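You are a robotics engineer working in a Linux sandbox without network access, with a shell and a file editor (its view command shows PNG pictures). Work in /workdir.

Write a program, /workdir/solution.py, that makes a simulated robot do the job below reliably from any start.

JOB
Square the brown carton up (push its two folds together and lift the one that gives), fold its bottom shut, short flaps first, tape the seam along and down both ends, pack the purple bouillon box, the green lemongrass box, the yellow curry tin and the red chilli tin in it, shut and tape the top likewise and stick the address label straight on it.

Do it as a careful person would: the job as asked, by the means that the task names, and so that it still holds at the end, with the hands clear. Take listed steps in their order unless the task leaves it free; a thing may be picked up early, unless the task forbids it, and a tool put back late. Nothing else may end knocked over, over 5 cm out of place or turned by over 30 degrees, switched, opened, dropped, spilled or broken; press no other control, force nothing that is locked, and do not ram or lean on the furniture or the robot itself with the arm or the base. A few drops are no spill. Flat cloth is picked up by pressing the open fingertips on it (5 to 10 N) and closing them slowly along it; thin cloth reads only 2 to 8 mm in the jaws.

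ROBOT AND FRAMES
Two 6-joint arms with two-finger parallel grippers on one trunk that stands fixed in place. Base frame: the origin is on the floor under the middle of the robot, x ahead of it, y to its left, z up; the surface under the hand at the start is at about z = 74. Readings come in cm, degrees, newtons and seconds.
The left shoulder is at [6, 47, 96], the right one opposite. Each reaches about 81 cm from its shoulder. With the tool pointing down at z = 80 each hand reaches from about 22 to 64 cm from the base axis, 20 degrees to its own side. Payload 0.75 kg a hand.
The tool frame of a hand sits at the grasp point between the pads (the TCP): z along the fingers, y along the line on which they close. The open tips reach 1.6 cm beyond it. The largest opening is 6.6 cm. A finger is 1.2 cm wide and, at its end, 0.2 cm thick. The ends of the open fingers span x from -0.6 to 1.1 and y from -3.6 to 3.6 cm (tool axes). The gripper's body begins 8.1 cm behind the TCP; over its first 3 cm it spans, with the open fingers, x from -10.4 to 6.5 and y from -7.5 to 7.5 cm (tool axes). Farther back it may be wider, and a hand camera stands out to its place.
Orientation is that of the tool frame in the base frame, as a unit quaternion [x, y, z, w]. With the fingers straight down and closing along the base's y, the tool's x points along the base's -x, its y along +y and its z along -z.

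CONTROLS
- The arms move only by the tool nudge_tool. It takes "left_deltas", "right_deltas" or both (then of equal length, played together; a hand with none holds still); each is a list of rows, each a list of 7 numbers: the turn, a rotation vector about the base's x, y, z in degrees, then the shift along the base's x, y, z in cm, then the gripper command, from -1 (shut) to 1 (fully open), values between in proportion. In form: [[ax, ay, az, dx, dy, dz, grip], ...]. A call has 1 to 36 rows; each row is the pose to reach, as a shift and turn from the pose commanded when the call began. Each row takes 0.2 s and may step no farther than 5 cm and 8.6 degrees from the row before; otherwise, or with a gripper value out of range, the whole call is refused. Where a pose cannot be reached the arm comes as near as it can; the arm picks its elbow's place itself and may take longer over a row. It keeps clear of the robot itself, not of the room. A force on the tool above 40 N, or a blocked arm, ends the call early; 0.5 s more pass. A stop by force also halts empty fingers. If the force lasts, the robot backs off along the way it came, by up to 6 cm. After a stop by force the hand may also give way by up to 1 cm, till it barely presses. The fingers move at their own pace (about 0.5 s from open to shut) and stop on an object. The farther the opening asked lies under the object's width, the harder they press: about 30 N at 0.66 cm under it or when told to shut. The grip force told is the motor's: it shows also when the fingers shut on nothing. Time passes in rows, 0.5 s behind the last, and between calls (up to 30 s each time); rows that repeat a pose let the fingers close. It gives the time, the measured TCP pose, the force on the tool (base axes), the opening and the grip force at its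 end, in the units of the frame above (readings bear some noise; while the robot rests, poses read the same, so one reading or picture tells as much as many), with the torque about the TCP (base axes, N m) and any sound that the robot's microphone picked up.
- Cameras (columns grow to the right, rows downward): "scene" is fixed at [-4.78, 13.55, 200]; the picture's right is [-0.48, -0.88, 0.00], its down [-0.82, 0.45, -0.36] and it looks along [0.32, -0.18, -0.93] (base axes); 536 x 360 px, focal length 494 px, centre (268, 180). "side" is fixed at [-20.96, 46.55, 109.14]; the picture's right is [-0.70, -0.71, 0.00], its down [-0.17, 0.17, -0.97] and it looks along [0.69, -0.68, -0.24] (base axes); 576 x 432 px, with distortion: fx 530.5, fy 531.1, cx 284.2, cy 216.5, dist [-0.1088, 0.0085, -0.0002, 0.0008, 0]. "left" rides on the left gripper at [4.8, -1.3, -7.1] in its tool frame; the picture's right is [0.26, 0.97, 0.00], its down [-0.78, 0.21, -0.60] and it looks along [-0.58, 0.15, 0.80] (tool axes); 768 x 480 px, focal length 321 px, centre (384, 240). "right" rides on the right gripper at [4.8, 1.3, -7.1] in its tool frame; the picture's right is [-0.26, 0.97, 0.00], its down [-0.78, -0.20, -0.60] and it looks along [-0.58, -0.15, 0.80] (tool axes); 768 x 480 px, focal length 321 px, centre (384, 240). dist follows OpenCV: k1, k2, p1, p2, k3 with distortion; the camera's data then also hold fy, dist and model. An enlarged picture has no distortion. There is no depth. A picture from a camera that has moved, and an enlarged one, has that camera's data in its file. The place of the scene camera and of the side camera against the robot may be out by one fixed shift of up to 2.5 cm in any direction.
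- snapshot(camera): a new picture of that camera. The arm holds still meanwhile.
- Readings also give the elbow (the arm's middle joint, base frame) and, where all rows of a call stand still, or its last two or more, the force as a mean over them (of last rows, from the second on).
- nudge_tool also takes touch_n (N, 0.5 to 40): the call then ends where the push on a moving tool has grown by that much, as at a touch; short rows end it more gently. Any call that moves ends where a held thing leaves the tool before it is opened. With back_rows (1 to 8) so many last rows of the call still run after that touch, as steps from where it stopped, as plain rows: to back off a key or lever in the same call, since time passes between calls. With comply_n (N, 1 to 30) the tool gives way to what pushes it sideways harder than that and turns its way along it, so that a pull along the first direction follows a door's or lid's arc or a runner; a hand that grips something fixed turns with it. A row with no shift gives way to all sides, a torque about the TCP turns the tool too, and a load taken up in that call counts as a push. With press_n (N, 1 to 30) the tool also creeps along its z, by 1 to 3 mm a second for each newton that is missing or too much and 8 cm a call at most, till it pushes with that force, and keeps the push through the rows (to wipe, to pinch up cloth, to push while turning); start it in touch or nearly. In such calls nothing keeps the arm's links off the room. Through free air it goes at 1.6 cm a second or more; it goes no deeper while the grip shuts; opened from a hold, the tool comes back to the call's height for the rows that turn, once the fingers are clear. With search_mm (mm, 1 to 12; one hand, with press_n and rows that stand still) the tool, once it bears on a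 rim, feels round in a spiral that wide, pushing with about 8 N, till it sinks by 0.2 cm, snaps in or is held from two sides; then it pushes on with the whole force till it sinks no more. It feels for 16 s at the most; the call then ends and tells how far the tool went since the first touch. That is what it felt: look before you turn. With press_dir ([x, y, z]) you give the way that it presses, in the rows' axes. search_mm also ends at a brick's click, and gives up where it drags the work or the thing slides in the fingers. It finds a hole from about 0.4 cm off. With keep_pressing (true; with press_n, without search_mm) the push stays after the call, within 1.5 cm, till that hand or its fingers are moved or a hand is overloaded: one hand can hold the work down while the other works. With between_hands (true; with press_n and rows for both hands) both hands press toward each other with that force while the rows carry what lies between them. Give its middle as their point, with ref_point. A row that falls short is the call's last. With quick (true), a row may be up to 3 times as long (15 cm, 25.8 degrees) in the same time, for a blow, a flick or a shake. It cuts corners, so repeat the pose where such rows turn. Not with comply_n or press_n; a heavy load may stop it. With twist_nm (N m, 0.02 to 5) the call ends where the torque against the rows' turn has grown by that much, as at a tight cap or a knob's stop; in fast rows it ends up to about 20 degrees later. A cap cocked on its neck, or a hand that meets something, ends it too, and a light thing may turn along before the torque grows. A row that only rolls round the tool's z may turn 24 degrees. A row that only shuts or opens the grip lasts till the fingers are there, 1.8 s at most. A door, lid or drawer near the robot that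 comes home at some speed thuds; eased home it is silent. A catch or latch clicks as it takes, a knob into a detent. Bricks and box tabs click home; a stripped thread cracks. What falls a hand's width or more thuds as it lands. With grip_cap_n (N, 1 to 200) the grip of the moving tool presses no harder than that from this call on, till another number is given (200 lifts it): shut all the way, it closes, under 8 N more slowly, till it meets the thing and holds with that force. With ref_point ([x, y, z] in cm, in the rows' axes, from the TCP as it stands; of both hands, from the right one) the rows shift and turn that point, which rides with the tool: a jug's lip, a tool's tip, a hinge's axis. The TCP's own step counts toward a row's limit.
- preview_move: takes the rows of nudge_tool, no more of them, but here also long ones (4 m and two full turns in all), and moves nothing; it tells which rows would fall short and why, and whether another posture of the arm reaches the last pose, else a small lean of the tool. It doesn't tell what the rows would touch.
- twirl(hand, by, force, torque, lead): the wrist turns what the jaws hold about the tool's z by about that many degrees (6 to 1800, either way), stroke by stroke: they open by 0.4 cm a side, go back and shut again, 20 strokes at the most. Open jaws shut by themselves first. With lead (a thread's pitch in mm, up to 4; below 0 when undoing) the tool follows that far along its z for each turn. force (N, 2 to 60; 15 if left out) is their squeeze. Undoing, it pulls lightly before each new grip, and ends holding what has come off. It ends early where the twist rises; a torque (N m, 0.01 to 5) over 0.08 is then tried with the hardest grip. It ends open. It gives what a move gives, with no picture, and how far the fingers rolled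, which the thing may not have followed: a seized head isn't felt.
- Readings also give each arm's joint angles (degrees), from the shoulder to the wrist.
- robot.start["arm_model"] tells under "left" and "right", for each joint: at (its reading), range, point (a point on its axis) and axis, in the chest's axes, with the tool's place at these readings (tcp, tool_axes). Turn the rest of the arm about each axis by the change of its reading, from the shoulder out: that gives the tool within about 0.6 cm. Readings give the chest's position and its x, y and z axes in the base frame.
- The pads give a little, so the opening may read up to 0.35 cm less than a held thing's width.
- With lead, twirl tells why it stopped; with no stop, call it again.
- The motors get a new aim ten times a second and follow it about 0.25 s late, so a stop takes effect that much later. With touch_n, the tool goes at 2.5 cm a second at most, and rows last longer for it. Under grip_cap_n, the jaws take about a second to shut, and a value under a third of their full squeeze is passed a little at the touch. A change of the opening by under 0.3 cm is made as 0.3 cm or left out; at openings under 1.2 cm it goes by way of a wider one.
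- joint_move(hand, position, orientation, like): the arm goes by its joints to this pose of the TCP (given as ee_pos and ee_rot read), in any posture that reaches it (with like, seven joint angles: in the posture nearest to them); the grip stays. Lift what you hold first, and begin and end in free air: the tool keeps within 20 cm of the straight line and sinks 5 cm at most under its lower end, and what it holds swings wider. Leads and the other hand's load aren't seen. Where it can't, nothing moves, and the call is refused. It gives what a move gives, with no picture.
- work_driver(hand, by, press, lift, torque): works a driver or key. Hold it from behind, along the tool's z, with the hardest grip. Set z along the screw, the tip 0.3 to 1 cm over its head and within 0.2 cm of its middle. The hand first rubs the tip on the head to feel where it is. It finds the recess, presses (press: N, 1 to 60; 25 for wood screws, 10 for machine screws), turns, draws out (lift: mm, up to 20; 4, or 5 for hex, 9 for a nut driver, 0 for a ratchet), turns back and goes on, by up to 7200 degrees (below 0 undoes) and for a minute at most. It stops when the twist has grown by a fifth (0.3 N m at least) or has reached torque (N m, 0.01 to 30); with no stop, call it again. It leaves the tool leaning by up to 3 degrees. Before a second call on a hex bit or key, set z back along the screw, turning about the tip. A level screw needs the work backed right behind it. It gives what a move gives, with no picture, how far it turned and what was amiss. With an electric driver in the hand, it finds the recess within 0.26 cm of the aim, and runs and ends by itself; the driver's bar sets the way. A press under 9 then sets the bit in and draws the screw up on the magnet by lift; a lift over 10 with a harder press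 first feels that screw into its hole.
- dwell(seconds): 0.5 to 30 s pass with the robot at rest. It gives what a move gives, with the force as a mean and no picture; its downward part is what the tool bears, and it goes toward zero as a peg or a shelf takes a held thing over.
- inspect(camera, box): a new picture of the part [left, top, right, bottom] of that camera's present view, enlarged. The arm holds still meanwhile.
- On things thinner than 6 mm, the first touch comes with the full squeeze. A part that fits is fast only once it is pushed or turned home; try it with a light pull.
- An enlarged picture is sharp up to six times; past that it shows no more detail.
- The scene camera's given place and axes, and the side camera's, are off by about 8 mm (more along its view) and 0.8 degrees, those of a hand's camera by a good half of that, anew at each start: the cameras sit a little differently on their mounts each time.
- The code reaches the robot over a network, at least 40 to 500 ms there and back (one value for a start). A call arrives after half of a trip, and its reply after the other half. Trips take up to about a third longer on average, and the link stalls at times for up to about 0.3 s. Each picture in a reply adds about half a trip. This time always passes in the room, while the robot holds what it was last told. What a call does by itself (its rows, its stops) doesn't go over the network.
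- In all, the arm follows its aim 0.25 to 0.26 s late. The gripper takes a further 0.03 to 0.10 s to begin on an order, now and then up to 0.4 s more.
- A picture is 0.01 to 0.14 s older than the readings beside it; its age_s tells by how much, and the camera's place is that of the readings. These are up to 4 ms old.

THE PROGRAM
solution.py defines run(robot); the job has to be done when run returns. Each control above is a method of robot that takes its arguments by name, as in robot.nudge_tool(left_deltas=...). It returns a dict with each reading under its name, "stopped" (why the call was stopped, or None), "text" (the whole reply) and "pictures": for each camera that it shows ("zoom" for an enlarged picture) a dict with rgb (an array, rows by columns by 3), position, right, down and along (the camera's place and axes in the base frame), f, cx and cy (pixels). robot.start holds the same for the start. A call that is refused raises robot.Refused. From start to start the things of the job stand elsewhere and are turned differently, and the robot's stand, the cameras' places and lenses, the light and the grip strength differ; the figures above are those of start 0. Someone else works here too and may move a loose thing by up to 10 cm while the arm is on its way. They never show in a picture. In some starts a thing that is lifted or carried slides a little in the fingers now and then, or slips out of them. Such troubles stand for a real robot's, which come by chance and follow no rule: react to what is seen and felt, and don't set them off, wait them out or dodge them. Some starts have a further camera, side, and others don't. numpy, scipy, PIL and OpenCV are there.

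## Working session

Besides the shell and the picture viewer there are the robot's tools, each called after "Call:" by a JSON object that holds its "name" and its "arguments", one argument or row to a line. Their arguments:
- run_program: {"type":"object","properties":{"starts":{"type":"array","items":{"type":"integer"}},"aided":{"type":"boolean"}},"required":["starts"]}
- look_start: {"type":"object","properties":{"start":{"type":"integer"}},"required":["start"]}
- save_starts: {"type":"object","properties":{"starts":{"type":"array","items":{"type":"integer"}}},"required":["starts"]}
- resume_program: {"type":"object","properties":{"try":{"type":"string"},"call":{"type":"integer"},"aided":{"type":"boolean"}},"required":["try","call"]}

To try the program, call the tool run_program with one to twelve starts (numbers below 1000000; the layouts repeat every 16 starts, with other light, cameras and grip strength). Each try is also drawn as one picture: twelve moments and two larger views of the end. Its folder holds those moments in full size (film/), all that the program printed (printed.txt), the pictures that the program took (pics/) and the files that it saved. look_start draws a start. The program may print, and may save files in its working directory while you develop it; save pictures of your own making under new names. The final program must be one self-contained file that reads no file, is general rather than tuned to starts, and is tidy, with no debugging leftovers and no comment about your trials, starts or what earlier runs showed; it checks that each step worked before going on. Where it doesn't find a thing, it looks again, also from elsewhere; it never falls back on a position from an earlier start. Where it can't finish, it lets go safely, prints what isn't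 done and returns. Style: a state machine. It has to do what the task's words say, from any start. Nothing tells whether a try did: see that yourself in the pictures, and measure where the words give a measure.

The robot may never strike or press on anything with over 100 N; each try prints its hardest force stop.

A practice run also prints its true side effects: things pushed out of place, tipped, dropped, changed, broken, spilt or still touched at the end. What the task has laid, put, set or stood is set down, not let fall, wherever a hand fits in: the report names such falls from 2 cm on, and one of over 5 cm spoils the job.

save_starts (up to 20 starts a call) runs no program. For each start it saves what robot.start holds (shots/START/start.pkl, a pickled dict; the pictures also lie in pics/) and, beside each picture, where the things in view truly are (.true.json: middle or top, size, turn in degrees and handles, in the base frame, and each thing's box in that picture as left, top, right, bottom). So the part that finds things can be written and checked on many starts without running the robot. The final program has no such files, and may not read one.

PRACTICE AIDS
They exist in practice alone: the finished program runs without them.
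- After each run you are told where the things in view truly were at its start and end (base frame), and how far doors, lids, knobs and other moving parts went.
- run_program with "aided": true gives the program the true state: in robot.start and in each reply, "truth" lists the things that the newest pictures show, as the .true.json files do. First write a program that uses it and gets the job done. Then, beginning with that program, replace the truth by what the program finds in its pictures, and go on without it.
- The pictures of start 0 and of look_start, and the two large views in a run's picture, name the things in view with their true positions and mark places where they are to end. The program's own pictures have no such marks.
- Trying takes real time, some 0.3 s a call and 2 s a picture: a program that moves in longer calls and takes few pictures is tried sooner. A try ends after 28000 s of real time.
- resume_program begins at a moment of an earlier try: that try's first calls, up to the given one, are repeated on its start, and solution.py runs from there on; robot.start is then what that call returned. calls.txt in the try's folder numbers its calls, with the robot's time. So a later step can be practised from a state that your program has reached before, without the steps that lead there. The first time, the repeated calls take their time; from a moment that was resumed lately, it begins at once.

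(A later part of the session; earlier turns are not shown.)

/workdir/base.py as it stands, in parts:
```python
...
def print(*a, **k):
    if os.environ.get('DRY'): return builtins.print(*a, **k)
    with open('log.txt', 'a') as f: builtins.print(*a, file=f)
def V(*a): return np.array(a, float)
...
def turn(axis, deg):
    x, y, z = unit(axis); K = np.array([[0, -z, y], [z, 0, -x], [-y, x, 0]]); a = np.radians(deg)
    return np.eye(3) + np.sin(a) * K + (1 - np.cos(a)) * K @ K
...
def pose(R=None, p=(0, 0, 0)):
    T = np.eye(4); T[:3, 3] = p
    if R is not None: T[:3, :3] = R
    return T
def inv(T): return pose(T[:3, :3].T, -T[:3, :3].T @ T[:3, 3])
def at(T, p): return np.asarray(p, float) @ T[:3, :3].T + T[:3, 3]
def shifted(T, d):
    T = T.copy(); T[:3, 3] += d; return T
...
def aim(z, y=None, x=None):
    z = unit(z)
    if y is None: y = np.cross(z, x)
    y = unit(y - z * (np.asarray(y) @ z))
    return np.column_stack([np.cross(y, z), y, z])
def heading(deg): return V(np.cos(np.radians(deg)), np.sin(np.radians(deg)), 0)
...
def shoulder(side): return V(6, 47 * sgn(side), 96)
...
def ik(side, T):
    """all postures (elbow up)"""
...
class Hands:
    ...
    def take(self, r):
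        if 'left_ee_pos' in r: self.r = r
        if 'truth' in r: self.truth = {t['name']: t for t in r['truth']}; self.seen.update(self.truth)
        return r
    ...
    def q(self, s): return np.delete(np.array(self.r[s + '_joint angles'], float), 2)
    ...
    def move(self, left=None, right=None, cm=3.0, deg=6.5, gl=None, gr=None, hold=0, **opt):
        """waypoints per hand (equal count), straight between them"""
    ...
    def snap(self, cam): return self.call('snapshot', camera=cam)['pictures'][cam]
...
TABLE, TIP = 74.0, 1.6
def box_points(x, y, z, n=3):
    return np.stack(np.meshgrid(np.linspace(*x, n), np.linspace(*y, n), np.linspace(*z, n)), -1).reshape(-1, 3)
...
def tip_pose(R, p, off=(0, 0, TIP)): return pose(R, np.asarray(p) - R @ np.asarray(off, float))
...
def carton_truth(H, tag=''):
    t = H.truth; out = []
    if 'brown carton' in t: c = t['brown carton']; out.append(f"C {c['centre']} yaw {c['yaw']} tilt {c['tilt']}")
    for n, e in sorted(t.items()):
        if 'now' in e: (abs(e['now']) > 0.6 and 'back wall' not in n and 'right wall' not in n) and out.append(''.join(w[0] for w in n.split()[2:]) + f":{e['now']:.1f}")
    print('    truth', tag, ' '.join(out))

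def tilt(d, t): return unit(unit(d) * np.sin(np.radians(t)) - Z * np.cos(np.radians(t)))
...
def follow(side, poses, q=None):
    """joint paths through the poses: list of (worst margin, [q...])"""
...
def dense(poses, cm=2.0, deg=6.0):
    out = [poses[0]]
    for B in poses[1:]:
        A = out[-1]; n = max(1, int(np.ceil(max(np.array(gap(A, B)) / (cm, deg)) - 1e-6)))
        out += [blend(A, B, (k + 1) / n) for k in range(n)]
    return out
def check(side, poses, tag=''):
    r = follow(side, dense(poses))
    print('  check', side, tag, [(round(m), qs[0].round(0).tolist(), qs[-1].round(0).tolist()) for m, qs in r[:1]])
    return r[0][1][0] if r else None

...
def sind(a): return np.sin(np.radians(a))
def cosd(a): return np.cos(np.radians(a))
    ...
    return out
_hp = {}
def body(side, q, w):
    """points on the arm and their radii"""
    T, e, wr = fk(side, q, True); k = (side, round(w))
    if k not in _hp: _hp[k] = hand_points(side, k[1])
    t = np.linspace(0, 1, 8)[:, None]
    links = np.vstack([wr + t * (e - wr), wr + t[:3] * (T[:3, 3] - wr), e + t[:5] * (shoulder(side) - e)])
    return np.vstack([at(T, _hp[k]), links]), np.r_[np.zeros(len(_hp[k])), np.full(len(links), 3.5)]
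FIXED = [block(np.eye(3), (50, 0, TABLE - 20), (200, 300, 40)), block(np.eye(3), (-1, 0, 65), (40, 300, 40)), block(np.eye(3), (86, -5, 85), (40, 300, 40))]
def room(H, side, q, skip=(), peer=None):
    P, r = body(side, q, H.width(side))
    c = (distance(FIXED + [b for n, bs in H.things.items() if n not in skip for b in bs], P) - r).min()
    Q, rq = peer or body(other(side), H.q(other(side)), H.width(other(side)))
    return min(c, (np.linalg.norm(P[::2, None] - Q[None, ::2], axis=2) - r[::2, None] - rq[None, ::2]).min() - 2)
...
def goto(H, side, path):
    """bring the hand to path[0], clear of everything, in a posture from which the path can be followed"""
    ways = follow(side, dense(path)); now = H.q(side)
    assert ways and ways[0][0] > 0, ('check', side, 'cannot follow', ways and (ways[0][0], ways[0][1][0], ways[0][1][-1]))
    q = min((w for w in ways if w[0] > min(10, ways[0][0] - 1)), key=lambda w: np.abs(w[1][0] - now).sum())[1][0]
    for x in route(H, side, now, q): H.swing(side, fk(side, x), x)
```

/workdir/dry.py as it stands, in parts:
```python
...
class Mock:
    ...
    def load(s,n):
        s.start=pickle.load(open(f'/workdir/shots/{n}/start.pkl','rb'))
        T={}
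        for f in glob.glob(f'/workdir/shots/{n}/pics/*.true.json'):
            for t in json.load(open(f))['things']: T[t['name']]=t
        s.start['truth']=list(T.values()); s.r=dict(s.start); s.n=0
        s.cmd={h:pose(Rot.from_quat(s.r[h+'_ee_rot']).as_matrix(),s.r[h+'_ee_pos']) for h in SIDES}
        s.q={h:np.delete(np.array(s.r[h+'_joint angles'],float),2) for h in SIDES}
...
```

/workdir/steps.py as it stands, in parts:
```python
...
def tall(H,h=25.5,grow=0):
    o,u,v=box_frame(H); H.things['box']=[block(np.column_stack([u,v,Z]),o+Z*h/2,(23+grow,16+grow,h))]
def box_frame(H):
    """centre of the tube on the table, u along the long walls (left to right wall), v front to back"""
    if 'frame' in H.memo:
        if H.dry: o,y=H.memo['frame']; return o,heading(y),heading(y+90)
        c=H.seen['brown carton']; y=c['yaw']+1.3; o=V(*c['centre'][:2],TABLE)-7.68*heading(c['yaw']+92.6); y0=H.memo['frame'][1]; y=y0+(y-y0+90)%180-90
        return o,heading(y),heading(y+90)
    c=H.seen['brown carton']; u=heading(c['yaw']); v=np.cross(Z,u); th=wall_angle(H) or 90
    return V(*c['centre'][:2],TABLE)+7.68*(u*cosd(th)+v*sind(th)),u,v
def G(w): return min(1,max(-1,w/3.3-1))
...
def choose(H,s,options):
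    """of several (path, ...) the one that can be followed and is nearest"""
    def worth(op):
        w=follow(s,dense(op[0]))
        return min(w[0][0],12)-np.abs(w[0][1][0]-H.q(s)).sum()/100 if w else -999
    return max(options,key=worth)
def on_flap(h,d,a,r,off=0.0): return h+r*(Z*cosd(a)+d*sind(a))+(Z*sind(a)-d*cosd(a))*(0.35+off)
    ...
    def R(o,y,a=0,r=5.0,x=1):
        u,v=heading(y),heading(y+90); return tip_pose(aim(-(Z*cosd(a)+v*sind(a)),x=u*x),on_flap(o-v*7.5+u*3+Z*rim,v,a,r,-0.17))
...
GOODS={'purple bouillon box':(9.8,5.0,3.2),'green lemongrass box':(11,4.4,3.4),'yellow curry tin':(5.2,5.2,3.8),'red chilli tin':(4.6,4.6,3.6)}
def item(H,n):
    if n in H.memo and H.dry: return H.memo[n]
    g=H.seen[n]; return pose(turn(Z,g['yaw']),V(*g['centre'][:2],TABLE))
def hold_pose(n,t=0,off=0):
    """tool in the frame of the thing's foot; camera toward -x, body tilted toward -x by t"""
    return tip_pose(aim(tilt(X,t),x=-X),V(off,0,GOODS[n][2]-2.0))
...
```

```bash
cd /workdir && cat steps.py && cat solution.py && cat dry.py
```

```text
from base import *
def drag(H,o2,yaw2):
    o,u,v=frame(H); u2=heading(yaw2); v2=np.cross(Z,u2); o2=V(*o2,TABLE)
    def hands(o,u,v,z):
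        a,b=o-5*u+Z*(z+1.0),o+18*u+Z*(z+1.2)
        return tip_pose(aim(tilt(u,35),x=-u),a),tip_pose(aim(tilt(-u,15),x=u),b)
    L,R=hands(o,u,v,10); L2,R2=hands(o2,u2,v2,0)
    H.swing('right',R,start_q('right',[R,R2])); H.swing('left',L,start_q('left',[L,L2]))
    H.move(*hands(o,u,v,5)); H.move(*hands(o,u,v,1.3),hold=1)
    a=feel(H,'left',-Z,3); b=feel(H,'right',-Z,3); L,R=hands(o,u,v,0)
    dl,dr=a[2,3]-L[2,3]-0.35,b[2,3]-R[2,3]-0.35
    H.move(shifted(L2,Z*dl),shifted(R2,Z*dr),cm=1,hold=1,free=False)
    H.move(shifted(L2,Z*4),shifted(R2,Z*10)); carton_truth(H,'dragged')
    if H.dry: H.truth['brown carton'].update(centre=[*o2[:2],74.2],yaw=yaw2)
def pinch_up(H):
    o,u,v=frame(H); t0=50
    RR=aim(tilt(v,t0),x=u); s=np.sign(-RR[2,1]); off=(0,3.5*s,TIP)
    Rp=o+13*u-14.3*v
    enter(H,'right',[tip_pose(RR,Rp+Z*12,off),tip_pose(RR,Rp-Z,off),tip_pose(RR,Rp+4*v,off),pose(aim(-Z,x=u),Rp+4*v+Z*26)],direct=False)
    H.move(right=tip_pose(RR,Rp+Z*6,off)); H.move(right=tip_pose(RR,Rp+Z*1.0,off),hold=1)
    TR=feel(H,'right',-Z,3); H.show('touch','r')
    T=shifted(TR,Z*0.35); H.move(right=[shifted(TR,Z*0.9),T],hold=1,free=False); settle(H,right=T)
    T=shifted(T,v*3.2); H.move(right=T,cm=0.5,hold=1,free=False); carton_truth(H,'in')
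    tip=at(T,off); far=V(tip[0],tip[1],TABLE)+v*24.7; z0=tip[2]-TABLE-0.35
    def up(phi,more,w=6.6,deep=0):
        d=v*cosd(phi)-Z*sind(phi)
        return tip_pose(aim(tilt(v,min(t0,88-phi)),x=u),far-d*(24.7-deep)+v*more+Z*(z0+0.35),(0,(w/2+0.2)*s,TIP))
    H.move(right=[up(3,0.4),up(10,0.7),up(20,1.0)],cm=0.8,hold=1,free=False); carton_truth(H,'20')
    H.move(right=[up(30,1.3),up(40,1.6),up(50,1.9)],cm=1.0,hold=1,free=False); carton_truth(H,'50')
    ws=np.linspace(6.6,0,13)[1:]
    H.play({'right':[up(50,1.9,w,0.5) for w in ws]+[up(50,1.9,0,0.5)]*3},{'right':list(ws/3.3-1)},free=False); H.show('pinch','r'); carton_truth(H)
    assert H.width('right')>0.05
    H.move(right=[up(60,-3,0),up(75,-8,0),up(88,-14,0)],cm=2,hold=1,free=False); H.show('90','r'); carton_truth(H)
    print(H.truth.get('brown carton'))
def regrip(H,deep=2.8):
    T=H.aim['right']; c=H.truth['brown carton']
    T=shifted(T,-Z*(c['centre'][2]-12.55-TABLE)); H.move(right=T,cm=0.5,hold=1,free=False)
    H.move(gr=1.4/3.3-1,hold=1,free=False); carton_truth(H,'open')
    T=shifted(T,-Z*deep); H.move(right=T,cm=0.5,hold=1,free=False); carton_truth(H,'down')
    H.move(gr=-1,hold=2,free=False); H.show('regrip','r'); carton_truth(H)
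def open_up(H):
    T=H.aim['right']; u=heading(-45); v=np.cross(Z,u); P=V(43,-11,103.5)
    R=pose(aim(-Z,x=u),P); D=P-9*u; D[2]=P[2]-6.6
    def left(th,off=0,r=11):
        w=-u*cosd(th)-v*sind(th); n=v*cosd(th)-u*sind(th)
        hd=np.degrees(np.arctan2(-n[1],-n[0])); hd=-60+0.45*(hd+60)
        return tip_pose(aim(heading(hd),x=-Z),D+w*r+n*(0.4+off))
    H.move(right=[shifted(T,Z*6),R],gl=-1,hold=1); carton_truth(H,'carried')
    enter(H,'left',[shifted(left(0,8),Z*6),left(0,6)]+[left(t) for t in range(0,140,20)],direct=False)
    H.move(left=[left(0,6),left(0,1)],hold=1)
    th=152; a=0
    for k in range(3):
        H.move(left=[left(t) for t in np.linspace(a,th,12)],cm=2,hold=4,free=False); carton_truth(H,th)
        H.move(left=[left(t) for t in np.linspace(th,85,6)[1:]]+[left(80,3)],cm=3,hold=2,free=False); carton_truth(H,'rest')
        e=90-wall_angle(H); a=80
        if e<3.5: break
    H.move(left=left(80,8)); T=pose(aim(-Z,x=u),(42,-8,96.8))
    H.move(left=shifted(H.aim['left'],V(-3,14,4)),right=[shifted(T,Z*5),T],cm=1.5,hold=1,free=False); carton_truth(H,'down')
    H.move(gr=0.2,hold=1,free=False); H.move(right=shifted(T,Z*7)); carton_truth(H,'free')
def tall(H,h=25.5,grow=0):
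    o,u,v=box_frame(H); H.things['box']=[block(np.column_stack([u,v,Z]),o+Z*h/2,(23+grow,16+grow,h))]
def box_frame(H):
    """centre of the tube on the table, u along the long walls (left to right wall), v front to back"""
    if 'frame' in H.memo:
        if H.dry: o,y=H.memo['frame']; return o,heading(y),heading(y+90)
        c=H.seen['brown carton']; y=c['yaw']+1.3; o=V(*c['centre'][:2],TABLE)-7.68*heading(c['yaw']+92.6); y0=H.memo['frame'][1]; y=y0+(y-y0+90)%180-90
        return o,heading(y),heading(y+90)
    c=H.seen['brown carton']; u=heading(c['yaw']); v=np.cross(Z,u); th=wall_angle(H) or 90
    return V(*c['centre'][:2],TABLE)+7.68*(u*cosd(th)+v*sind(th)),u,v
def G(w): return min(1,max(-1,w/3.3-1))
def end_axes(H):
    o,u,v=box_frame(H); th=wall_angle(H) or 90; e=u*cosd(th)+v*sind(th); return o,u,e,np.cross(e,Z)
def choose(H,s,options):
    """of several (path, ...) the one that can be followed and is nearest"""
    def worth(op):
        w=follow(s,dense(op[0]))
        return min(w[0][0],12)-np.abs(w[0][1][0]-H.q(s)).sum()/100 if w else -999
    return max(options,key=worth)
def on_flap(h,d,a,r,off=0.0): return h+r*(Z*cosd(a)+d*sind(a))+(Z*sind(a)-d*cosd(a))*(0.35+off)
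def finger(p,d,e,t,lean=0,w=6.6):
    """pose whose inner fingertip is at p, the hand tilted out by t"""
    R=aim(tilt(d,t)*cosd(lean)-e*sind(lean),x=e)
    return tip_pose(R,p,(0,np.sign(R[:,1]@d)*(w/2+0.1),TIP))
def lag(a,most): return most*min(a,25)/25*max(0,cosd(a))*(1+a/150)
def tuck_rows(h,d,e,a0,most,t0=20):
    rows=[]
    for a in list(np.arange(a0,90,7.5))+list(np.arange(90,160,8.4)):
        p=on_flap(h-e*1.5,d,a,np.interp(a,(0,90,157),(5.6,5.6,4.7)),0.1)+d*lag(a,most); t=np.interp(a,(0,80,157),(t0,22,18))
        w=6.6 if a<100 else min(6.6,((p-h)@d+0.3)/cosd(t))
        rows.append((finger(p,d,e,t,np.interp(a,(50,100),(0,12)),w),w,a))
    return rows
def play_rows(H,s,rows,hold=1):
    rows=rows+[rows[-1]]*hold
    return H.play({s:[r[0] for r in rows]},{s:[G(r[1]) for r in rows]},free=False)
def short_pair(H,rim=17.3):
    tall(H); o,u,e0,n=end_axes(H); h=o+u*11+Z*rim; d=-n
    def turnp(e): return lambda a,r=5.3: tip_pose(aim(-(Z*cosd(a)+d*sind(a)),x=e),on_flap(h,d,a,r,-0.17))
    path,P,e=choose(H,'right',[([shifted(turnp(e)(0),Z*4.5+d*0),turnp(e)(0),turnp(e)(50),turnp(e)(20)]+[r[0] for r in tuck_rows(h,d,e,10,0)],turnp(e),e) for e in (e0,-e0)])
    H.move(gl=1,gr=1); goto(H,'right',path)
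    H.move(right=P(0),cm=1.5,hold=1); H.move(gr=-1,hold=1,free=False); H.show('pinch','r'); carton_truth(H)
    H.move(right=[P(a) for a in (17,34,50)],deg=6,hold=2,free=False); carton_truth(H,50)
    H.move(right=[P(35),P(20)],free=False); H.move(gr=1,free=False)
    H.move(right=[shifted(P(10),Z*3.5),finger(on_flap(h-e*1.5,d,0,9,1),d,e,20),finger(on_flap(h-e*1.5,d,10,5.6,1),d,e,20)],hold=1); carton_truth(H,'let go')
    o,u,e0,n=end_axes(H); h=o+u*11+Z*rim; d=-n; e=e0*np.sign(e0@e); hl=o-u*11+Z*rim
    def stop(e,off): return finger(hl-e*1.5+n*(-0.45-off)-Z*1.2,n,e,35)
    path,el=choose(H,'left',[([stop(x,5),stop(x,0),finger(on_flap(hl-x*1.5,n,0,5.6,1.5),n,x,35)]+[r[0] for r in tuck_rows(hl,n,x,0,0,35)],x) for x in (e0,-e0)])
    goto(H,'left',path); H.move(left=[stop(el,2),stop(el,0)],cm=1.5,hold=1); H.show('stop'); carton_truth(H)
    rows=tuck_rows(h,d,e,10,1.0)
    for lo,hi in ((0,50),(50,100),(100,170)): play_rows(H,'right',[r for r in rows if lo<=r[2]<hi]); H.show(hi); carton_truth(H)
    o,u,e0,n=end_axes(H); hl=o-u*11+Z*rim; el=e0*np.sign(e0@el)
    H.move(left=[stop(el,1.5),finger(on_flap(hl-el*1.5,n,0,5.6,1.2),n,el,35)],hold=1)
    rows2=tuck_rows(hl,n,el,0,1.0,35)
    for lo,hi in ((0,50),(50,100),(100,170)): play_rows(H,'left',[r for r in rows2 if lo<=r[2]<hi]); H.show(hi); carton_truth(H)
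    back=lambda rows:[r for r in rows if r[2]>=88][::-1]
    a,b=back(rows2),back(rows); a+=[(shifted(a[-1][0],Z*k),6.6) for k in (2,4,6)]; b+=[(shifted(b[-1][0],Z*k),6.6) for k in (2,4,6)]
    H.play({'left':[r[0] for r in a],'right':[r[0] for r in b]},{'left':[G(r[1]) for r in a],'right':[G(r[1]) for r in b]},free=False); carton_truth(H,'rest')
    H.move(left=shifted(H.aim['left'],Z*4-n*7),right=shifted(H.aim['right'],Z*5+n*3))
def long_pair(H,rim=17.7,psi=45):
    tall(H); o,u,v=box_frame(H); hb=o+v*7.5-u*5+Z*rim; ha=o-v*7.5+u*1.5+Z*rim
    RL=aim(tilt(u,psi),x=-u); sl=np.sign(RL[:,1]@v)
    L=lambda a,w,r=5.3,off=0: tip_pose(RL,on_flap(hb,-v,a,r,off),(0,sl*w/2,TIP))
    R=lambda a,r=5.5,off=0.1: finger(on_flap(ha,v,a,r,off)+v*lag(a,2.2),v,-u,np.interp(a,(50,90),(22,28)))
    goto(H,'right',[R(0,5.5,4),R(0),R(45),R(90)])
    l0=L(0,6.6,off=3.1); goto(H,'left',[shifted(l0,-RL[:,2]*6),l0,L(90,6.6,4.2)])
    H.move(left=l0,right=R(0,5.5,1.5),cm=1.5,hold=1); H.move(gl=-1,hold=1,free=False); H.show('pinch'); carton_truth(H)
    for w in ((0,15,30,45),(60,75,90,96)):
        H.move(right=[R(a,np.interp(a,(50,90),(5.5,5.3))) for a in w],cm=0.8,hold=1,free=False); H.show(w[-1]); carton_truth(H)
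    back_flap(H)
def back_flap(H,rim=17.7,psi=45,top=66):
    o,u,v=box_frame(H); hb=o+v*7.5-u*5+Z*rim
    RL=aim(tilt(u,psi),x=-u); sl=np.sign(RL[:,1]@v); r0=at(H.tcp('left'),(0,0,TIP))[2]-hb[2]
    def L(a,t,w,r=r0,lead=0): return tip_pose(turn(u,t)@RL,on_flap(hb,-v,a,r)-v*lead,(0,sl*w/2,TIP)),w
    H.move(left=[L(a,a,0.35,lead=a/top)[0] for a in np.linspace(0,top+4,5)[1:]],deg=6,hold=1,free=False); H.show(top); carton_truth(H)
    play_rows(H,'left',[L(top+4+k*3,(top+4)*(1-k/10),min(4.5,0.3+0.6*k),r0,1+min(k,3)*0.6) for k in range(1,11)]); H.show('upright'); carton_truth(H)
    play_rows(H,'left',[L(a,0,4.5,r,d) for a,r,d in ((108,r0,2),(115,5.8,1.3),(120,6.0,1.0))]); H.show('down'); carton_truth(H)
    H.move(right=shifted(H.aim['right'],Z*10-v*3),hold=1); H.show('held'); carton_truth(H)
def gun_K(H):
    H.snap('scene'); g=H.truth['red tape gun']; print('   gun',{k:v for k,v in g.items() if k not in('name','box','size')})
def fetch_gun(H):
    tall(H,19); H.snap('scene'); g=H.seen['red tape gun']; P=V(*g['handles'][0])-heading(g['yaw'])*1.2; P[2]=77.0; o,u,v=box_frame(H)
    r=radial('right',P); arm=np.degrees(np.arctan2(r[1],r[0])); off=g['yaw']-arm; way=1 if off>0 else -1; yaw=arm+way*max(abs(off),9); gx=heading(yaw)
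    H.memo['gun']=(P,yaw); R=aim(-Z,x=gx); print('gun',P,g['yaw'],yaw)
    goto(H,'right',[pose(R,P+Z*9),pose(R,P)]); H.move(right=pose(R,P),cm=1.5,hold=1); H.move(gr=-1,hold=1,free=False); H.show('shut','r')
    S=V(*(shoulder('right')+r*44)[:2],109); hd=np.degrees(np.arctan2(v[1],v[0])); total=(hd+180-yaw)%360-(0 if way>0 else 360)
    path=[pose(R,P+(S-P)*(1-cosd(a),1-cosd(a),sind(a))) for a in (20,40,60,90)]
    E=o+u*19+Z*40
    path+=[pose(turn(Z,total*k/3)@R,S+(E-S)*k/8) for k in (1,2,3)]
    path+=[pose(aim(tilt(v,65),x=-v),E)]
    check('right',[H.aim['right']]+path)
    H.move(right=path,cm=3,deg=8,hold=1,free=False); H.show('hang')
def gun_now(H):
    if H.dry: H.memo.setdefault('K',pose(aim(V(.73,0,-.68),y=-Y),(-11.6,-1.8,1.2)))
    if H.dry: return H.tcp('right')@inv(H.memo['K'])
    H.snap('scene'); g=H.truth['red tape gun']; T=H.tcp('right'); c=V(*g['centre']); d=c-V(*g['handles'][0])
    gy=-T[:3,1]
    gx=unit(d-gy*1.8); gx=unit(d-unit(gy-gx*(gy@gx))*1.8); gy=unit(gy-gx*(gy@gx))
    Gp=pose(np.column_stack([gx,gy,np.cross(gx,gy)]),c); H.memo['K']=inv(Gp)@T
    return Gp
def nose(H,tag):
    Gp=gun_now(H); o,u,v=box_frame(H); p=at(Gp,ROLLER)-o; B=np.array([u,v,Z])
    print(f'   nose {tag} uvz',B@p,'gx',B@Gp[:3,0],'K',H.memo['K'][:3,3],H.memo['K'][:3,2], [n for n in H.truth if 'tape' in n and 'gun' not in n]); H.show(tag); carton_truth(H)
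def return_gun(H):
    o,u,v=box_frame(H); P,yaw=H.memo['gun']; gx=heading(yaw); R=aim(-Z,x=gx); r=radial('right',P); arm=np.degrees(np.arctan2(r[1],r[0])); way=1 if yaw>arm else -1
    S=V(46,-44,109); hd=np.degrees(np.arctan2(v[1],v[0])); total=(hd+180-yaw)%360-(0 if way>0 else 360); E=o+u*22-v*8+Z*38
    N=lambda s,z,lean=0: gun_pose(o+u*s+Z*(18.05+z),-u,lean)@H.memo['K']
    path=[N(-10,4.5,10),N(14,4.5)]+[pose(turn(Z,total*k/3)@turn(Z,-9*(k==0)*0)@R,S+(E-S)*k/8) for k in (3,2,1)]
    s0=min(4,46-np.linalg.norm((P-shoulder('right'))[:2]))
    at_=lambda s,h: pose(R,V(*(P+gx*s)[:2],TABLE+h))
    lay=[at_(s0,29),at_(s0,25.5),at_(s0-6.3,22.6),at_(s0-11.7,18.5),at_((s0-11.7)/2,13),at_(0,6.8),at_(0,3.2)]
    check('right',[H.aim['right']]+path+lay)
    H.move(right=path+lay[:1],cm=3,deg=8,hold=1,free=False); gun_K(H)
    H.move(right=lay[1:4],cm=1.5,hold=1,free=False); H.show('lay','r'); gun_K(H)
    H.move(right=lay[4:],cm=1.5,hold=1,free=False); H.show('laid','r'); gun_K(H)
    H.move(gr=1,hold=1,free=False); H.move(right=at_(0,14)); gun_K(H)
def flip(H,spot,yaw,mid=(44,-6),phi=40):
    tall(H,18.5); o,u,v=box_frame(H); B0=pose(np.column_stack([u,v,Z]),o+Z*11.5)
    M=V(11.35-3.3*sind(phi),-(7.85-3.3*cosd(phi)),0); al=np.degrees(np.arctan2(M[1],M[0])); y0=np.degrees(np.arctan2(u[1],u[0]))
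    def hands(c,a,roll,t,press):
        """a: heading of the line from the left hand to the right one"""
        B=pose(turn(heading(a),roll)@turn(Z,a-al),c); out=[]
        for k in (-1,1):
            d=-k*heading(-phi); R=B[:3,:3]@aim(d,x=Z); R=turn(R[:,1],(90-t)*np.sign(-R[2,0])*-1*np.sign(1))@R if 0 else turn(np.cross(Z,R[:,2]),90-t)@R
            out.append(tip_pose(R,at(B,k*M+d*press)))
        return out
    c0=o+Z*11.5; c1=V(*mid,TABLE+21); c2=V(*spot,TABLE+6.4); a0=y0+al; a2=yaw-al
    def plan(way):
        return [[hands(c0+Z*5,a0,0,50,-5.5),hands(c0,a0,0,50,-4.5)],[hands(c0,a0,0,50,1.3)],[hands(c0+Z*5,a0,0,50,1.3),hands(c1,-85,0,90,1.6)],
            [hands(c1,-85,way*a,90,1.6) for a in (30,60,90,120,150,180)],[hands(c2+Z*6,a2,180,50,1.3),hands(c2,a2,180,50,1.3)],[hands(c2,a2,180,50,-4.5),hands(c2+Z*6,a2,180,50,-6)]]
    def worth(way):
        p=sum(plan(way),[]); r=[follow(s,dense([x[i] for x in p])) for i,s in enumerate(SIDES)]; print('check',way,[x and (round(x[0][0]),x[0][1][0].round(0),np.abs(np.array(x[0][1])[:,4]).min().round()) for x in r]); return min(x[0][0] if x else -999 for x in r)
    legs=plan(max((1,-1),key=worth)); H.move(gl=1,gr=1)
    for i,s in enumerate(SIDES): goto(H,s,[x[i] for x in sum(legs,[])])
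    for k,leg in enumerate(legs):
        r=H.move([x[0] for x in leg],[x[1] for x in leg],cm=(2,1,2,2,1.5,1.5)[k],deg=6,hold=1,free=k==0); H.show(f'leg{k}'); H.snap('scene'); carton_truth(H)
        assert not r['stopped'] and 'short' not in r['text']

def slide_flare(H,spot,yaw,rim=10.8):
    H.memo['frame']=(V(43.8,-4.6,74),-120); tall(H,18.5); o,u,v=box_frame(H); y0=np.degrees(np.arctan2(u[1],u[0])); o2=V(*spot,TABLE)
    def R(o,y,a=0,r=5.0,x=1):
        u,v=heading(y),heading(y+90); return tip_pose(aim(-(Z*cosd(a)+v*sind(a)),x=u*x),on_flap(o-v*7.5+u*3+Z*rim,v,a,r,-0.17))
    path,x=choose(H,'right',[([R(o,y0,0,10,x),R(o,y0,0,5,x),R(o2,yaw,0,5,x),R(o2,yaw,-45,5,x)],x) for x in (1,-1)])
    goto(H,'right',path); H.move(right=path[1],cm=1.5,hold=1); H.move(gr=-1,hold=1,free=False); H.show('pinch'); H.snap('scene'); carton_truth(H)
    H.move(right=[R(o+(o2-o)*k,y0+(yaw-y0)*k,0,5,x) for k in np.linspace(0,1,6)[1:]],cm=2,hold=1,free=False); H.memo['frame']=(o2,yaw); H.snap('scene'); carton_truth(H,'slid'); print(box_frame(H))
    tall(H,18.5); o,u,v=box_frame(H); hb=o+v*7.5-u*5+Z*rim; RL=aim(tilt(u,45),x=-u)
    L=lambda a,r=5.0: tip_pose(turn(u,a)@RL,on_flap(hb,-v,a,r,-0.17))
    goto(H,'left',[shifted(L(0),-RL[:,2]*6),L(0),L(-45)]); H.move(left=L(0),cm=1.5,hold=1); H.move(gl=-1,hold=1,free=False); H.show('pinch')
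    H.move(left=[shifted(L(a),v*-a/45*2) for a in (-15,-30,-45)],right=[R(o2,yaw,a,5,x) for a in (-15,-30,-45)],deg=5,hold=5,free=False); H.show('flared'); H.snap('scene'); carton_truth(H)
    H.move(left=[L(-30),L(-18)],right=[R(o2,yaw,a,5,x) for a in (-30,-18)],hold=1,free=False); H.move(gl=0.2,gr=0.2,hold=1,free=False)
    H.move(left=L(-18,12),right=R(o2,yaw,-18,12,x)); H.snap('scene'); carton_truth(H,'rest')
GOODS={'purple bouillon box':(9.8,5.0,3.2),'green lemongrass box':(11,4.4,3.4),'yellow curry tin':(5.2,5.2,3.8),'red chilli tin':(4.6,4.6,3.6)}
def item(H,n):
    if n in H.memo and H.dry: return H.memo[n]
    g=H.seen[n]; return pose(turn(Z,g['yaw']),V(*g['centre'][:2],TABLE))
def hold_pose(n,t=0,off=0):
    """tool in the frame of the thing's foot; camera toward -x, body tilted toward -x by t"""
    return tip_pose(aim(tilt(X,t),x=-X),V(off,0,GOODS[n][2]-2.0))
def take(H,s,n,T,path):
    up=shifted(T,Z*6); goto(H,s,[up,T,shifted(T,Z*12)]+path); H.move(**{s:T},cm=1.5,hold=1)
    H.move(**{'g'+s[0]:-1},hold=3,free=False,grip_cap_n=10); H.show('took '+n,s[0]); return H.tcp(s)[2,3]-T[2,3]
def stage(H,n,to):
    I=item(H,n); tall(H,18.5,3)
    path,K=choose(H,'left',[([shifted(I@F@hold_pose(n),Z*6),I@F@hold_pose(n),shifted(I@F@hold_pose(n),Z*8),shifted(to@F2@hold_pose(n),Z*8),to@F2@hold_pose(n)],hold_pose(n)) for F in [pose(turn(Z,a)) for a in (range(0,360,30) if 'tin' in n else (0,180))] for F2 in (pose(),)])
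    take(H,'left',n,path[1],path[2:]); H.move(left=path[2:],cm=2.5,hold=1); H.move(gl=1,hold=1,free=False); H.move(left=[path[3],shifted(path[3],V(-2,14,6))]); H.snap('scene'); H.memo[n]=to; print(H.truth.get(n))
def pack(H,n,us,row,t,off,pick_yaw=None):
    tall(H,18.5,3); o,u,v=box_frame(H); I=item(H,n); K=hold_pose(n,t,off); rho=14.5*row; w=GOODS[n][1]
    B=pose(np.column_stack([u,v,Z]),o)
    def P(z,k=1):
        T=B@pose(turn(X,rho*k))@K; tip=at(T,(0,0,TIP)); want=o+u*(us+off)+v*3.1*row*k+Z*(0.7+GOODS[n][2]-2+w/2*sind(abs(rho*k))+z)
        return shifted(T,want-tip)
    down=[P(19,0),P(8,0),P(4,1),P(0)]
    Fs=[pose(turn(Z,a)) for a in (range(0,360,15) if 'tin' in n else (0,180))]
    def opt(F): T=I@F@K; return [shifted(T,Z*6),T,shifted(T,Z*12),shifted(T,Z*19.5+(o-I[:3,3])*0.25)]+down
    ok=[opt(F) for F in Fs if (w_:=follow('right',dense(opt(F)))) and w_[0][0]>3 and room(H,'right',w_[0][1][3])>1]
    print('check',n,len(ok)); path,=choose(H,'right',[(p,) for p in ok])
    take(H,'right',n,path[1],path[2:]); H.move(right=path[2:5],cm=3,hold=1); H.snap('scene')
    H.move(right=down[1],cm=2,hold=1); H.show('in','r'); H.move(right=down[2:],cm=1.2,hold=1,free=False); H.show('down','r'); H.snap('right'); print(H.truth.get(n))
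    H.move(gr=G(min(6.6,w+1.2)),hold=1,free=False,grip_cap_n=200); H.move(right=down[2::-1],cm=2,free=False); H.snap('right'); carton_truth(H)
    o,u,v=box_frame(H); c=H.truth.get(n); print(c and (np.array([u,v,Z])@(V(*c['centre'])-o),c['yaw'],c['tilt'])); H.move(gr=1)
import sys; sys.path.insert(0,'/workdir')
from steps import *
def run(robot):
    H=Hands(robot)
    slide_flare(H,(43,-14),-42)
    H.move(right=shifted(H.aim['right'],V(0,-10,6)))
    n='purple bouillon box'; stage(H,n,pose(turn(Z,-5),V(34,4.5,74))); pack(H,n,-4.6,1,0,2.2)
"""kinematic dry run: python3 dry.py START[@time] [file]"""
import os, sys, pickle, json, glob, runpy, numpy as np
sys.path.insert(0,'/workdir'); os.environ['DRY']='1'
from base import *
class Refused(Exception): pass
class Mock:
    Refused=Refused
    def __init__(s,n,t=None):
        s.load(n)
        if t:
            st=saved_state(float(t)); s.r=dict(st['last'],pictures=s.start['pictures'])
            s.r['truth']=list(st['seen'].values()); s.state=st; s.cmd=dict(st['cmd']); s.start=dict(s.r)
            s.q={h:np.delete(np.array(s.r[h+'_joint angles'],float),2) for h in SIDES}
    def load(s,n):
        s.start=pickle.load(open(f'/workdir/shots/{n}/start.pkl','rb'))
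        T={}
        for f in glob.glob(f'/workdir/shots/{n}/pics/*.true.json'):
            for t in json.load(open(f))['things']: T[t['name']]=t
        s.start['truth']=list(T.values()); s.r=dict(s.start); s.n=0
        s.cmd={h:pose(Rot.from_quat(s.r[h+'_ee_rot']).as_matrix(),s.r[h+'_ee_pos']) for h in SIDES}
        s.q={h:np.delete(np.array(s.r[h+'_joint angles'],float),2) for h in SIDES}
    def put(s,h,T,g=None):
        s.cmd[h]=T; low=at(T,hand_points(h,s.r[h+'_grip_width']))[:,2].min(); T=shifted(T,Z*max(0,74-low))
        s.r[h+'_ee_pos']=T[:3,3].tolist(); s.r[h+'_ee_rot']=Rot.from_matrix(T[:3,:3]).as_quat().tolist(); s.r[h+'_joint angles']=np.insert(s.q[h],2,0).tolist()
        if g is not None: s.r[h+'_grip_width']=3.3*(g+1)
    def reply(s): s.n+=1; return dict(s.r,stopped=None,text='')
    def nudge_tool(s,**k):
        for h in SIDES:
            rows=k.get(h+'_deltas')
            if not rows: continue
            C=s.cmd[h]; worst=99
            for r in rows:
                T=pose(from_rotvec(r[:3])@C[:3,:3],C[:3,3]+r[3:6]); f=follow(h,[T],s.q[h])
                if not f: worst=-999
                else: worst=min(worst,f[0][0]); s.q[h]=f[0][1][0]
                P=at(T,hand_points(h,6.6))
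                if ((P[:,0]<19.5)&(P[:,2]<85.5)).any(): worst=min(worst,-555)
            if worst<2: print('  DRY call',s.n+1,h,'margin',round(worst),s.q[h].round(0),T[:3,3])
            s.put(h,T,rows[-1][6])
        return s.reply()
    def joint_move(s,hand,position,orientation,like=None):
        T=pose(Rot.from_quat(orientation).as_matrix(),position); c=[q for q in ik(hand,T) if margin(q)>0]
        if not c: print('  DRY call',s.n+1,hand,'swing impossible',position)
        else: s.q[hand]=min(c,key=lambda q:np.abs(q-(np.delete(like,2) if like else s.q[hand])).sum())
        s.put(hand,T); return s.reply()
    def snapshot(s,camera): return dict(s.reply(),pictures={camera:s.start['pictures'].get(camera)})
    def inspect(s,camera,box): return dict(s.reply(),pictures={'zoom':s.start['pictures'].get(camera)})
    def dwell(s,**k): return s.reply()
if __name__=="__main__":
    import base
    import builtins; p=builtins.print
    builtins.print=lambda *a,**k: p(*a,**k) if 'file' in k or a and ('DRY' in str(a[0]) or 'check' in str(a[0])) else None
    a=sys.argv[1].split('@'); runpy.run_path(sys.argv[2] if len(sys.argv)>2 else 'solution.py')['run'](Mock(int(a[0]),*a[1:])); p('dry ok')
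```

```bash
cd /workdir && python3 - <<'E'
s=open('steps.py').read()
s=s.replace("""    def R(o,y,a=0,r=5.0,x=1):
        u,v=heading(y),heading(y+90); return tip_pose(aim(-(Z*cosd(a)+v*sind(a)),x=u*x),on_flap(o-v*7.5+u*3+Z*rim,v,a,r,-0.17))
    path,x=choose(H,'right',[([R(o,y0,0,10,x),R(o,y0,0,5,x),R(o2,yaw,0,5,x),R(o2,yaw,-45,5,x)],x) for x in (1,-1)])
""","""    def R(o,y,a=0,r=5.0,x=(1,0)):
        u,v=heading(y),heading(y+90); return tip_pose(turn(u,-a)@aim(tilt(-u,x[1]),x=u*x[0]),on_flap(o-v*7.5+u*3+Z*rim,v,a,r,-0.17))
    ops=[([R(o,y0,0,10,x),R(o,y0,0,5,x),R(o2,yaw,0,5,x),R(o2,yaw,-45,5,x)],x) for x in [(a,b) for a in (1,-1) for b in (0,15,30,-15,-30)]]
    for p,x in ops: check('right',p,x)
    path,x=choose(H,'right',ops); print('check',x)
""")
open('steps.py','w').write(s)
E
python3 dry.py 8@292.9
```

```text
  check right (1, 0) [(-5, [56.0, 37.0, 53.0, -180.0, -90.0, 176.0], [28.0, -2.0, 142.0, -80.0, -14.0, -25.0])]
  check right (1, 15) [(-4, [55.0, 24.0, 76.0, -179.0, -65.0, 175.0], [17.0, 3.0, 136.0, -100.0, -36.0, -14.0])]
  check right (1, 30) [(-1, [55.0, 15.0, 94.0, -176.0, -41.0, 172.0], [10.0, 12.0, 128.0, -109.0, -54.0, -12.0])]
  check right (1, -15) []
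  check right (1, -30) []
  check right (-1, 0) [(-1, [56.0, 37.0, 53.0, 0.0, 90.0, 176.0], [28.0, -2.0, 142.0, 100.0, 14.0, -25.0])]
  check right (-1, 15) [(0, [55.0, 24.0, 76.0, 1.0, 65.0, 175.0], [17.0, 3.0, 136.0, 80.0, 36.0, -14.0])]
  check right (-1, 30) [(3, [55.0, 15.0, 94.0, 4.0, 41.0, 172.0], [10.0, 12.0, 128.0, 71.0, 54.0, -12.0])]
  check right (-1, -15) []
  check right (-1, -30) []
check (-1, 30)
check purple bouillon box 0Traceback (most recent call last):
  File "/workdir/dry.py", line 53, in <module>
    a=sys.argv[1].split('@'); runpy.run_path(sys.argv[2] if len(sys.argv)>2 else 'solution.py')['run'](Mock(int(a[0]),*a[1:])); p('dry ok')
                              ~~~~~~~~~~~~~~~~~~~~~~~~~~~~~~~~~~~~~~~~~~~~~~~~~~~~~~~~~~~~~~~~~~~~~~~~^^^^^^^^^^^^^^^^^^^^^^^^
  File "solution.py", line 7, in run
    n='purple bouillon box'; stage(H,n,pose(turn(Z,-5),V(34,4.5,74))); pack(H,n,-4.6,1,0,2.2)
                                                                       ~~~~^^^^^^^^^^^^^^^^^^
  File "/workdir/steps.py", line 236, in pack
    print('check',n,len(ok)); path,=choose(H,'right',[(p,) for p in ok])
                                    ~~~~~~^^^^^^^^^^^^^^^^^^^^^^^^^^^^^^
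  File "/workdir/steps.py", line 78, in choose
    return max(options,key=worth)
ValueError: max() iterable argument is empty
```

```bash
cd /workdir && cat > tmp/t1.py <<'E'
import os,sys; os.environ['DRY']='1'; sys.path.insert(0,'/workdir')
from steps import *
o=V(43,-14,74); u,v=heading(-42),heading(48); B=pose(np.column_stack([u,v,Z]),o)
def show(T,tag):
    c=ik('right',T); print(tag,T[:3,3],[(q.round(0).tolist()) for q in c])
n='purple bouillon box'; K=hold_pose(n,0,2.2); I=pose(turn(Z,-5),V(34,4.5,74))
for a in (0,180): show(I@pose(turn(Z,a))@K,a); show(shifted(I@pose(turn(Z,a))@K,Z*12),a)
for row in (1,-1):
  for us,t,off in((-4.6,0,2.2),):
    rho=14.5*row; w=5
    def P(z,k=1):
        T=B@pose(turn(X,rho*k))@K; tip=at(T,(0,0,TIP)); want=o+u*(us+off)+v*3.1*row*k+Z*(0.7+GOODS[n][2]-2+w/2*sind(abs(rho*k))+z)
        return shifted(T,want-tip)
    for T in [P(19,0),P(8,0),P(4,1),P(0)]: show(T,row)
E
python3 tmp/t1.py; python3 - <<'E'
import json,glob
for s in range(16):
    T={}
    for f in glob.glob(f'/workdir/shots/{s}/pics/*.true.json'):
        for t in json.load(open(f))['things']: T[t['name']]=t
    print(s,' '.join(f"{k.split()[1][:4]}({T[k]['centre'][0]:.0f},{T[k]['centre'][1]:.0f},{T[k]['yaw']:.0f})" if k in T else k.split()[1][:4]+'(?)' for k in ['brown carton','purple bouillon box','green lemongrass box','yellow curry tin','red chilli tin','red tape gun']), [ (k[:14],[round(x) for x in t.get('centre',t.get('top',[]))],round(t.get('yaw',0))) for k,t in T.items() if 'label' in k and 'centre' in t][:1])
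E
```

```text
0 [36.19  4.31 76.8 ] [[60.0, 67.0, 33.0, 0.0, 80.0, 65.0], [60.0, 67.0, 33.0, -180.0, -80.0, -115.0]]
0 [36.19  4.31 88.8 ] []
180 [31.81  4.69 76.8 ] [[63.0, 61.0, 46.0, 0.0, 73.0, -112.0], [63.0, 61.0, 46.0, -180.0, -73.0, 68.0]]
180 [31.81  4.69 88.8 ] [[63.0, 54.0, 36.0, 0.0, 90.0, -112.0], [63.0, 54.0, 36.0, -180.0, -90.0, 68.0]]
1 [ 41.22 -12.39  96.5 ] [[44.0, 28.0, 67.0, 0.0, 84.0, 86.0], [44.0, 28.0, 67.0, -180.0, -84.0, -94.0]]
1 [ 41.22 -12.39  85.5 ] [[44.0, 34.0, 79.0, 0.0, 67.0, 86.0], [44.0, 34.0, 79.0, -180.0, -67.0, -94.0]]
1 [ 43.02 -10.39  82.07] [[44.0, 34.0, 88.0, 1.0, 43.0, 85.0], [44.0, 34.0, 88.0, -179.0, -43.0, -95.0]]
1 [ 43.02 -10.39  78.07] [[44.0, 38.0, 89.0, 1.0, 38.0, 85.0], [44.0, 38.0, 89.0, -179.0, -38.0, -95.0]]
-1 [ 41.22 -12.39  96.5 ] [[44.0, 28.0, 67.0, 0.0, 84.0, 86.0], [44.0, 28.0, 67.0, -180.0, -84.0, -94.0]]
-1 [ 41.22 -12.39  85.5 ] [[44.0, 34.0, 79.0, 0.0, 67.0, 86.0], [44.0, 34.0, 79.0, -180.0, -67.0, -94.0]]
-1 [ 39.41 -14.4   82.07] [[45.0, 42.0, 73.0, -1.0, 79.0, 87.0], [45.0, 42.0, 73.0, 179.0, -79.0, -93.0]]
-1 [ 39.41 -14.4   78.07] [[45.0, 46.0, 74.0, -1.0, 74.0, 87.0], [45.0, 46.0, 74.0, 179.0, -74.0, -93.0]]
0 cart(40,-17,-94) boui(26,4,63) lemo(31,15,-166) curr(45,2,-104) chil(36,2,-130) tape(?) [('address label', [54, 8, 82], -88)]
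1 cart(33,-18,-98) boui(30,3,13) lemo(34,12,-3) curr(43,3,-91) chil(45,14,139) tape(?) [('address label', [58, 10, 82], -85)]
2 cart(42,-13,-96) boui(27,12,-2) lemo(30,23,155) curr(44,11,-79) chil(46,20,-160) tape(?) [('address label', [55, 8, 82], -84)]
3 cart(37,-7,-88) boui(46,22,165) lemo(32,22,-159) curr(35,11,41) chil(56,-2,156) tape(?) [('address label', [58, 19, 82], -80)]
4 cart(38,-7,-80) boui(37,16,-93) lemo(35,27,-9) curr(47,12,154) chil(47,22,43) tape(?) [('address label', [58, 17, 82], -80)]
5 cart(37,-12,-80) boui(39,12,7) lemo(26,12,120) curr(43,4,-90) chil(57,-12,-135) tape(?) [('address label', [57, 12, 82], -114)]
6 cart(38,-5,-102) boui(32,18,37) lemo(45,26,-152) curr(45,14,52) chil(55,8,130) tape(?) [('address label', [61, 20, 82], -89)]
7 cart(49,-18,-107) boui(27,-8,107) lemo(26,12,-57) curr(42,2,-106) chil(44,13,22) tape(?) [('address label', [56, 8, 82], -66)]
8 cart(43,-2,-76) boui(36,14,177) lemo(40,24,159) curr(52,16,-108) chil(52,27,156) tape(?) [('address label', [63, 22, 82], -105)]
9 cart(?) boui(27,-9,-124) lemo(29,9,153) curr(45,7,-115) chil(37,18,82) tape(?) [('address label', [57, 9, 82], -103)]
10 cart(?) boui(28,6,-37) lemo(30,16,3) curr(51,2,10) chil(40,4,39) tape(?) [('address label', [57, 14, 82], -88)]
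11 cart(37,-10,-75) boui(36,9,-2) lemo(33,20,-74) curr(52,10,-25) chil(52,22,17) tape(?) [('address label', [63, 15, 82], -101)]
12 cart(45,-17,-100) boui(28,4,-11) lemo(28,15,-58) curr(43,3,-108) chil(42,13,168) tape(?) [('address label', [53, 12, 82], -93)]
13 cart(43,-24,-82) boui(34,-1,157) lemo(33,11,-48) curr(44,-6,-116) chil(53,10,-53) tape(?) [('address label', [61, 7, 82], -93)]
14 cart(?) boui(33,18,-164) lemo(39,5,-9) curr(50,4,94) chil(55,20,-161) tape(?) [('address label', [59, 7, 82], -92)]
15 cart(46,-9,-102) boui(31,7,2) lemo(35,18,170) curr(48,11,104) chil(48,21,159) tape(?) [('address label', [58, 17, 82], -80)]
```

```bash
cd /workdir && python3 - <<'E'
s=open('steps.py').read()
s=s.replace("    for p,x in ops: check('right',p,x)\n","")
a=s.index("def take(H,s,n,T,path):")
s=s[:a]+'''def take(H,s,n,T,I):
    up=shifted(T,Z*6); goto(H,s,[up,T]); H.move(**{s:T},cm=1.5,hold=1)
    H.move(**{'g'+s[0]:-1},hold=3,free=False,grip_cap_n=10); H.show('took '+n,s[0]); l,w,h=GOODS[n]
    H.move(**{s:shifted(T,Z*7)},cm=2); HELD[s]=at(inv(T)@I,box_points((-l/2,l/2),(-w/2,w/2),(0,h)))
def stage(H,n,to):
    I=item(H,n); tall(H,18.5,3); K=hold_pose(n)
    path,F=choose(H,'left',[([shifted(I@F@K,Z*6),I@F@K,shifted(I@F@K,Z*7),shifted(to@K,Z*7),to@K],F) for F in [pose(turn(Z,a)) for a in (range(0,360,30) if 'tin' in n else (0,180))]])
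    take(H,'left',n,path[1],I); H.move(left=path[3:],cm=2.5,hold=1); H.move(gl=1,hold=1,free=False); HELD['left']=None; H.move(left=[path[3],shifted(path[3],V(-2,14,6))]); H.snap('scene'); H.memo[n]=to; print(H.truth.get(n))
def pack(H,n,us,row,t,off):
    tall(H,18.5,3); o,u,v=box_frame(H); I=item(H,n); K=hold_pose(n,t,off); rho=14.5*row; w=GOODS[n][1]
    B=pose(np.column_stack([u,v,Z]),o)
    def P(z,k=1):
        T=B@pose(turn(X,rho*k))@K; want=o+u*(us+off)+v*3.1*row*k+Z*(0.7+GOODS[n][2]-2+w/2*sind(abs(rho*k))+z)
        return shifted(T,want-at(T,(0,0,TIP)))
    down=[P(20,0),P(8,0),P(4,1),P(0)]
    Fs=[pose(turn(Z,a)) for a in (range(0,360,15) if 'tin' in n else (0,180))]
    ok=[[shifted(I@F@K,Z*7),I@F@K] for F in Fs]; ok=[p for p in ok if (w_:=follow('right',dense(p))) and w_[0][0]>3 and room(H,'right',w_[0][1][-1])>0.3]
    print('check',n,len(ok)); path=min(ok,key=lambda p:np.linalg.norm(p[1][:3,3]-20*p[1][:3,2]-shoulder('right'))+abs(ik('right',p[1])[0][5]-40)/20)
    take(H,'right',n,path[1],I); goto(H,'right',down); H.snap('scene'); H.move(right=down[0],hold=1)
    H.move(right=down[1],cm=2,hold=1); H.show('in','r'); H.move(right=down[2:],cm=1.2,hold=1,free=False); H.show('down','r'); H.snap('right'); print(H.truth.get(n))
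    H.move(gr=G(min(6.6,w+1.2)),hold=1,free=False,grip_cap_n=200); HELD['right']=None; H.move(right=down[2::-1],cm=2,free=False); H.snap('right'); H.snap('scene'); carton_truth(H)
    o,u,v=box_frame(H); c=H.truth.get(n); print(c and (np.array([u,v,Z])@(V(*c['centre'])-o),c['yaw'],c['tilt'])); H.move(gr=1)
'''
open('steps.py','w').write(s)
s=open('base.py').read()
s=s.replace("""    return np.vstack([at(T, _hp[k]), links]), np.r_[np.zeros(len(_hp[k])), np.full(len(links), 3.5)]""","""    P = _hp[k] if HELD[side] is None else np.vstack([_hp[k], HELD[side]])
    return np.vstack([at(T, P), links]), np.r_[np.zeros(len(P)), np.full(len(links), 3.5)]""").replace("_hp = {}\n","_hp = {}; HELD = dict(left=None, right=None)\n")
open('base.py','w').write(s)
s=open('solution.py').read()
s=s.replace("V(34,4.5,74)","V(31,4.5,74)").replace("turn(Z,-5)","turn(Z,10)")
open('solution.py','w').write(s)
E
python3 dry.py 8@292.9
```

```text
check (-1, 30)
check purple bouillon box 1Traceback (most recent call last):
  File "/workdir/dry.py", line 53, in <module>
    a=sys.argv[1].split('@'); runpy.run_path(sys.argv[2] if len(sys.argv)>2 else 'solution.py')['run'](Mock(int(a[0]),*a[1:])); p('dry ok')
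                              ~~~~~~~~~~~~~~~~~~~~~~~~~~~~~~~~~~~~~~~~~~~~~~~~~~~~~~~~~~~~~~~~~~~~~~~~^^^^^^^^^^^^^^^^^^^^^^^^
  File "solution.py", line 7, in run
    n='purple bouillon box'; stage(H,n,pose(turn(Z,10),V(31,4.5,74))); pack(H,n,-4.6,1,0,2.2)
                                                                       ~~~~^^^^^^^^^^^^^^^^^^
  File "/workdir/steps.py", line 236, in pack
    take(H,'right',n,path[1],I); goto(H,'right',down); H.snap('scene'); H.move(right=down[0],hold=1)
                                 ~~~~^^^^^^^^^^^^^^^^
  File "/workdir/base.py", line 385, in goto
    for x in route(H, side, now, q): H.swing(side, fk(side, x), x)
             ~~~~~^^^^^^^^^^^^^^^^^
  File "/workdir/base.py", line 379, in route
    raise RuntimeError(f'no route for {side}: room {ca:.1f} -> {cb:.1f}')
RuntimeError: no route for right: room -0.7 -> 2.2
```

```bash
cd /workdir && sed -i 's/shifted(path\[3\],V(-2,14,6))/shifted(path[3],V(0,24,12))/' steps.py && python3 dry.py 8@292.9
```

```text
check (-1, 30)
check purple bouillon box 1
dry ok
```

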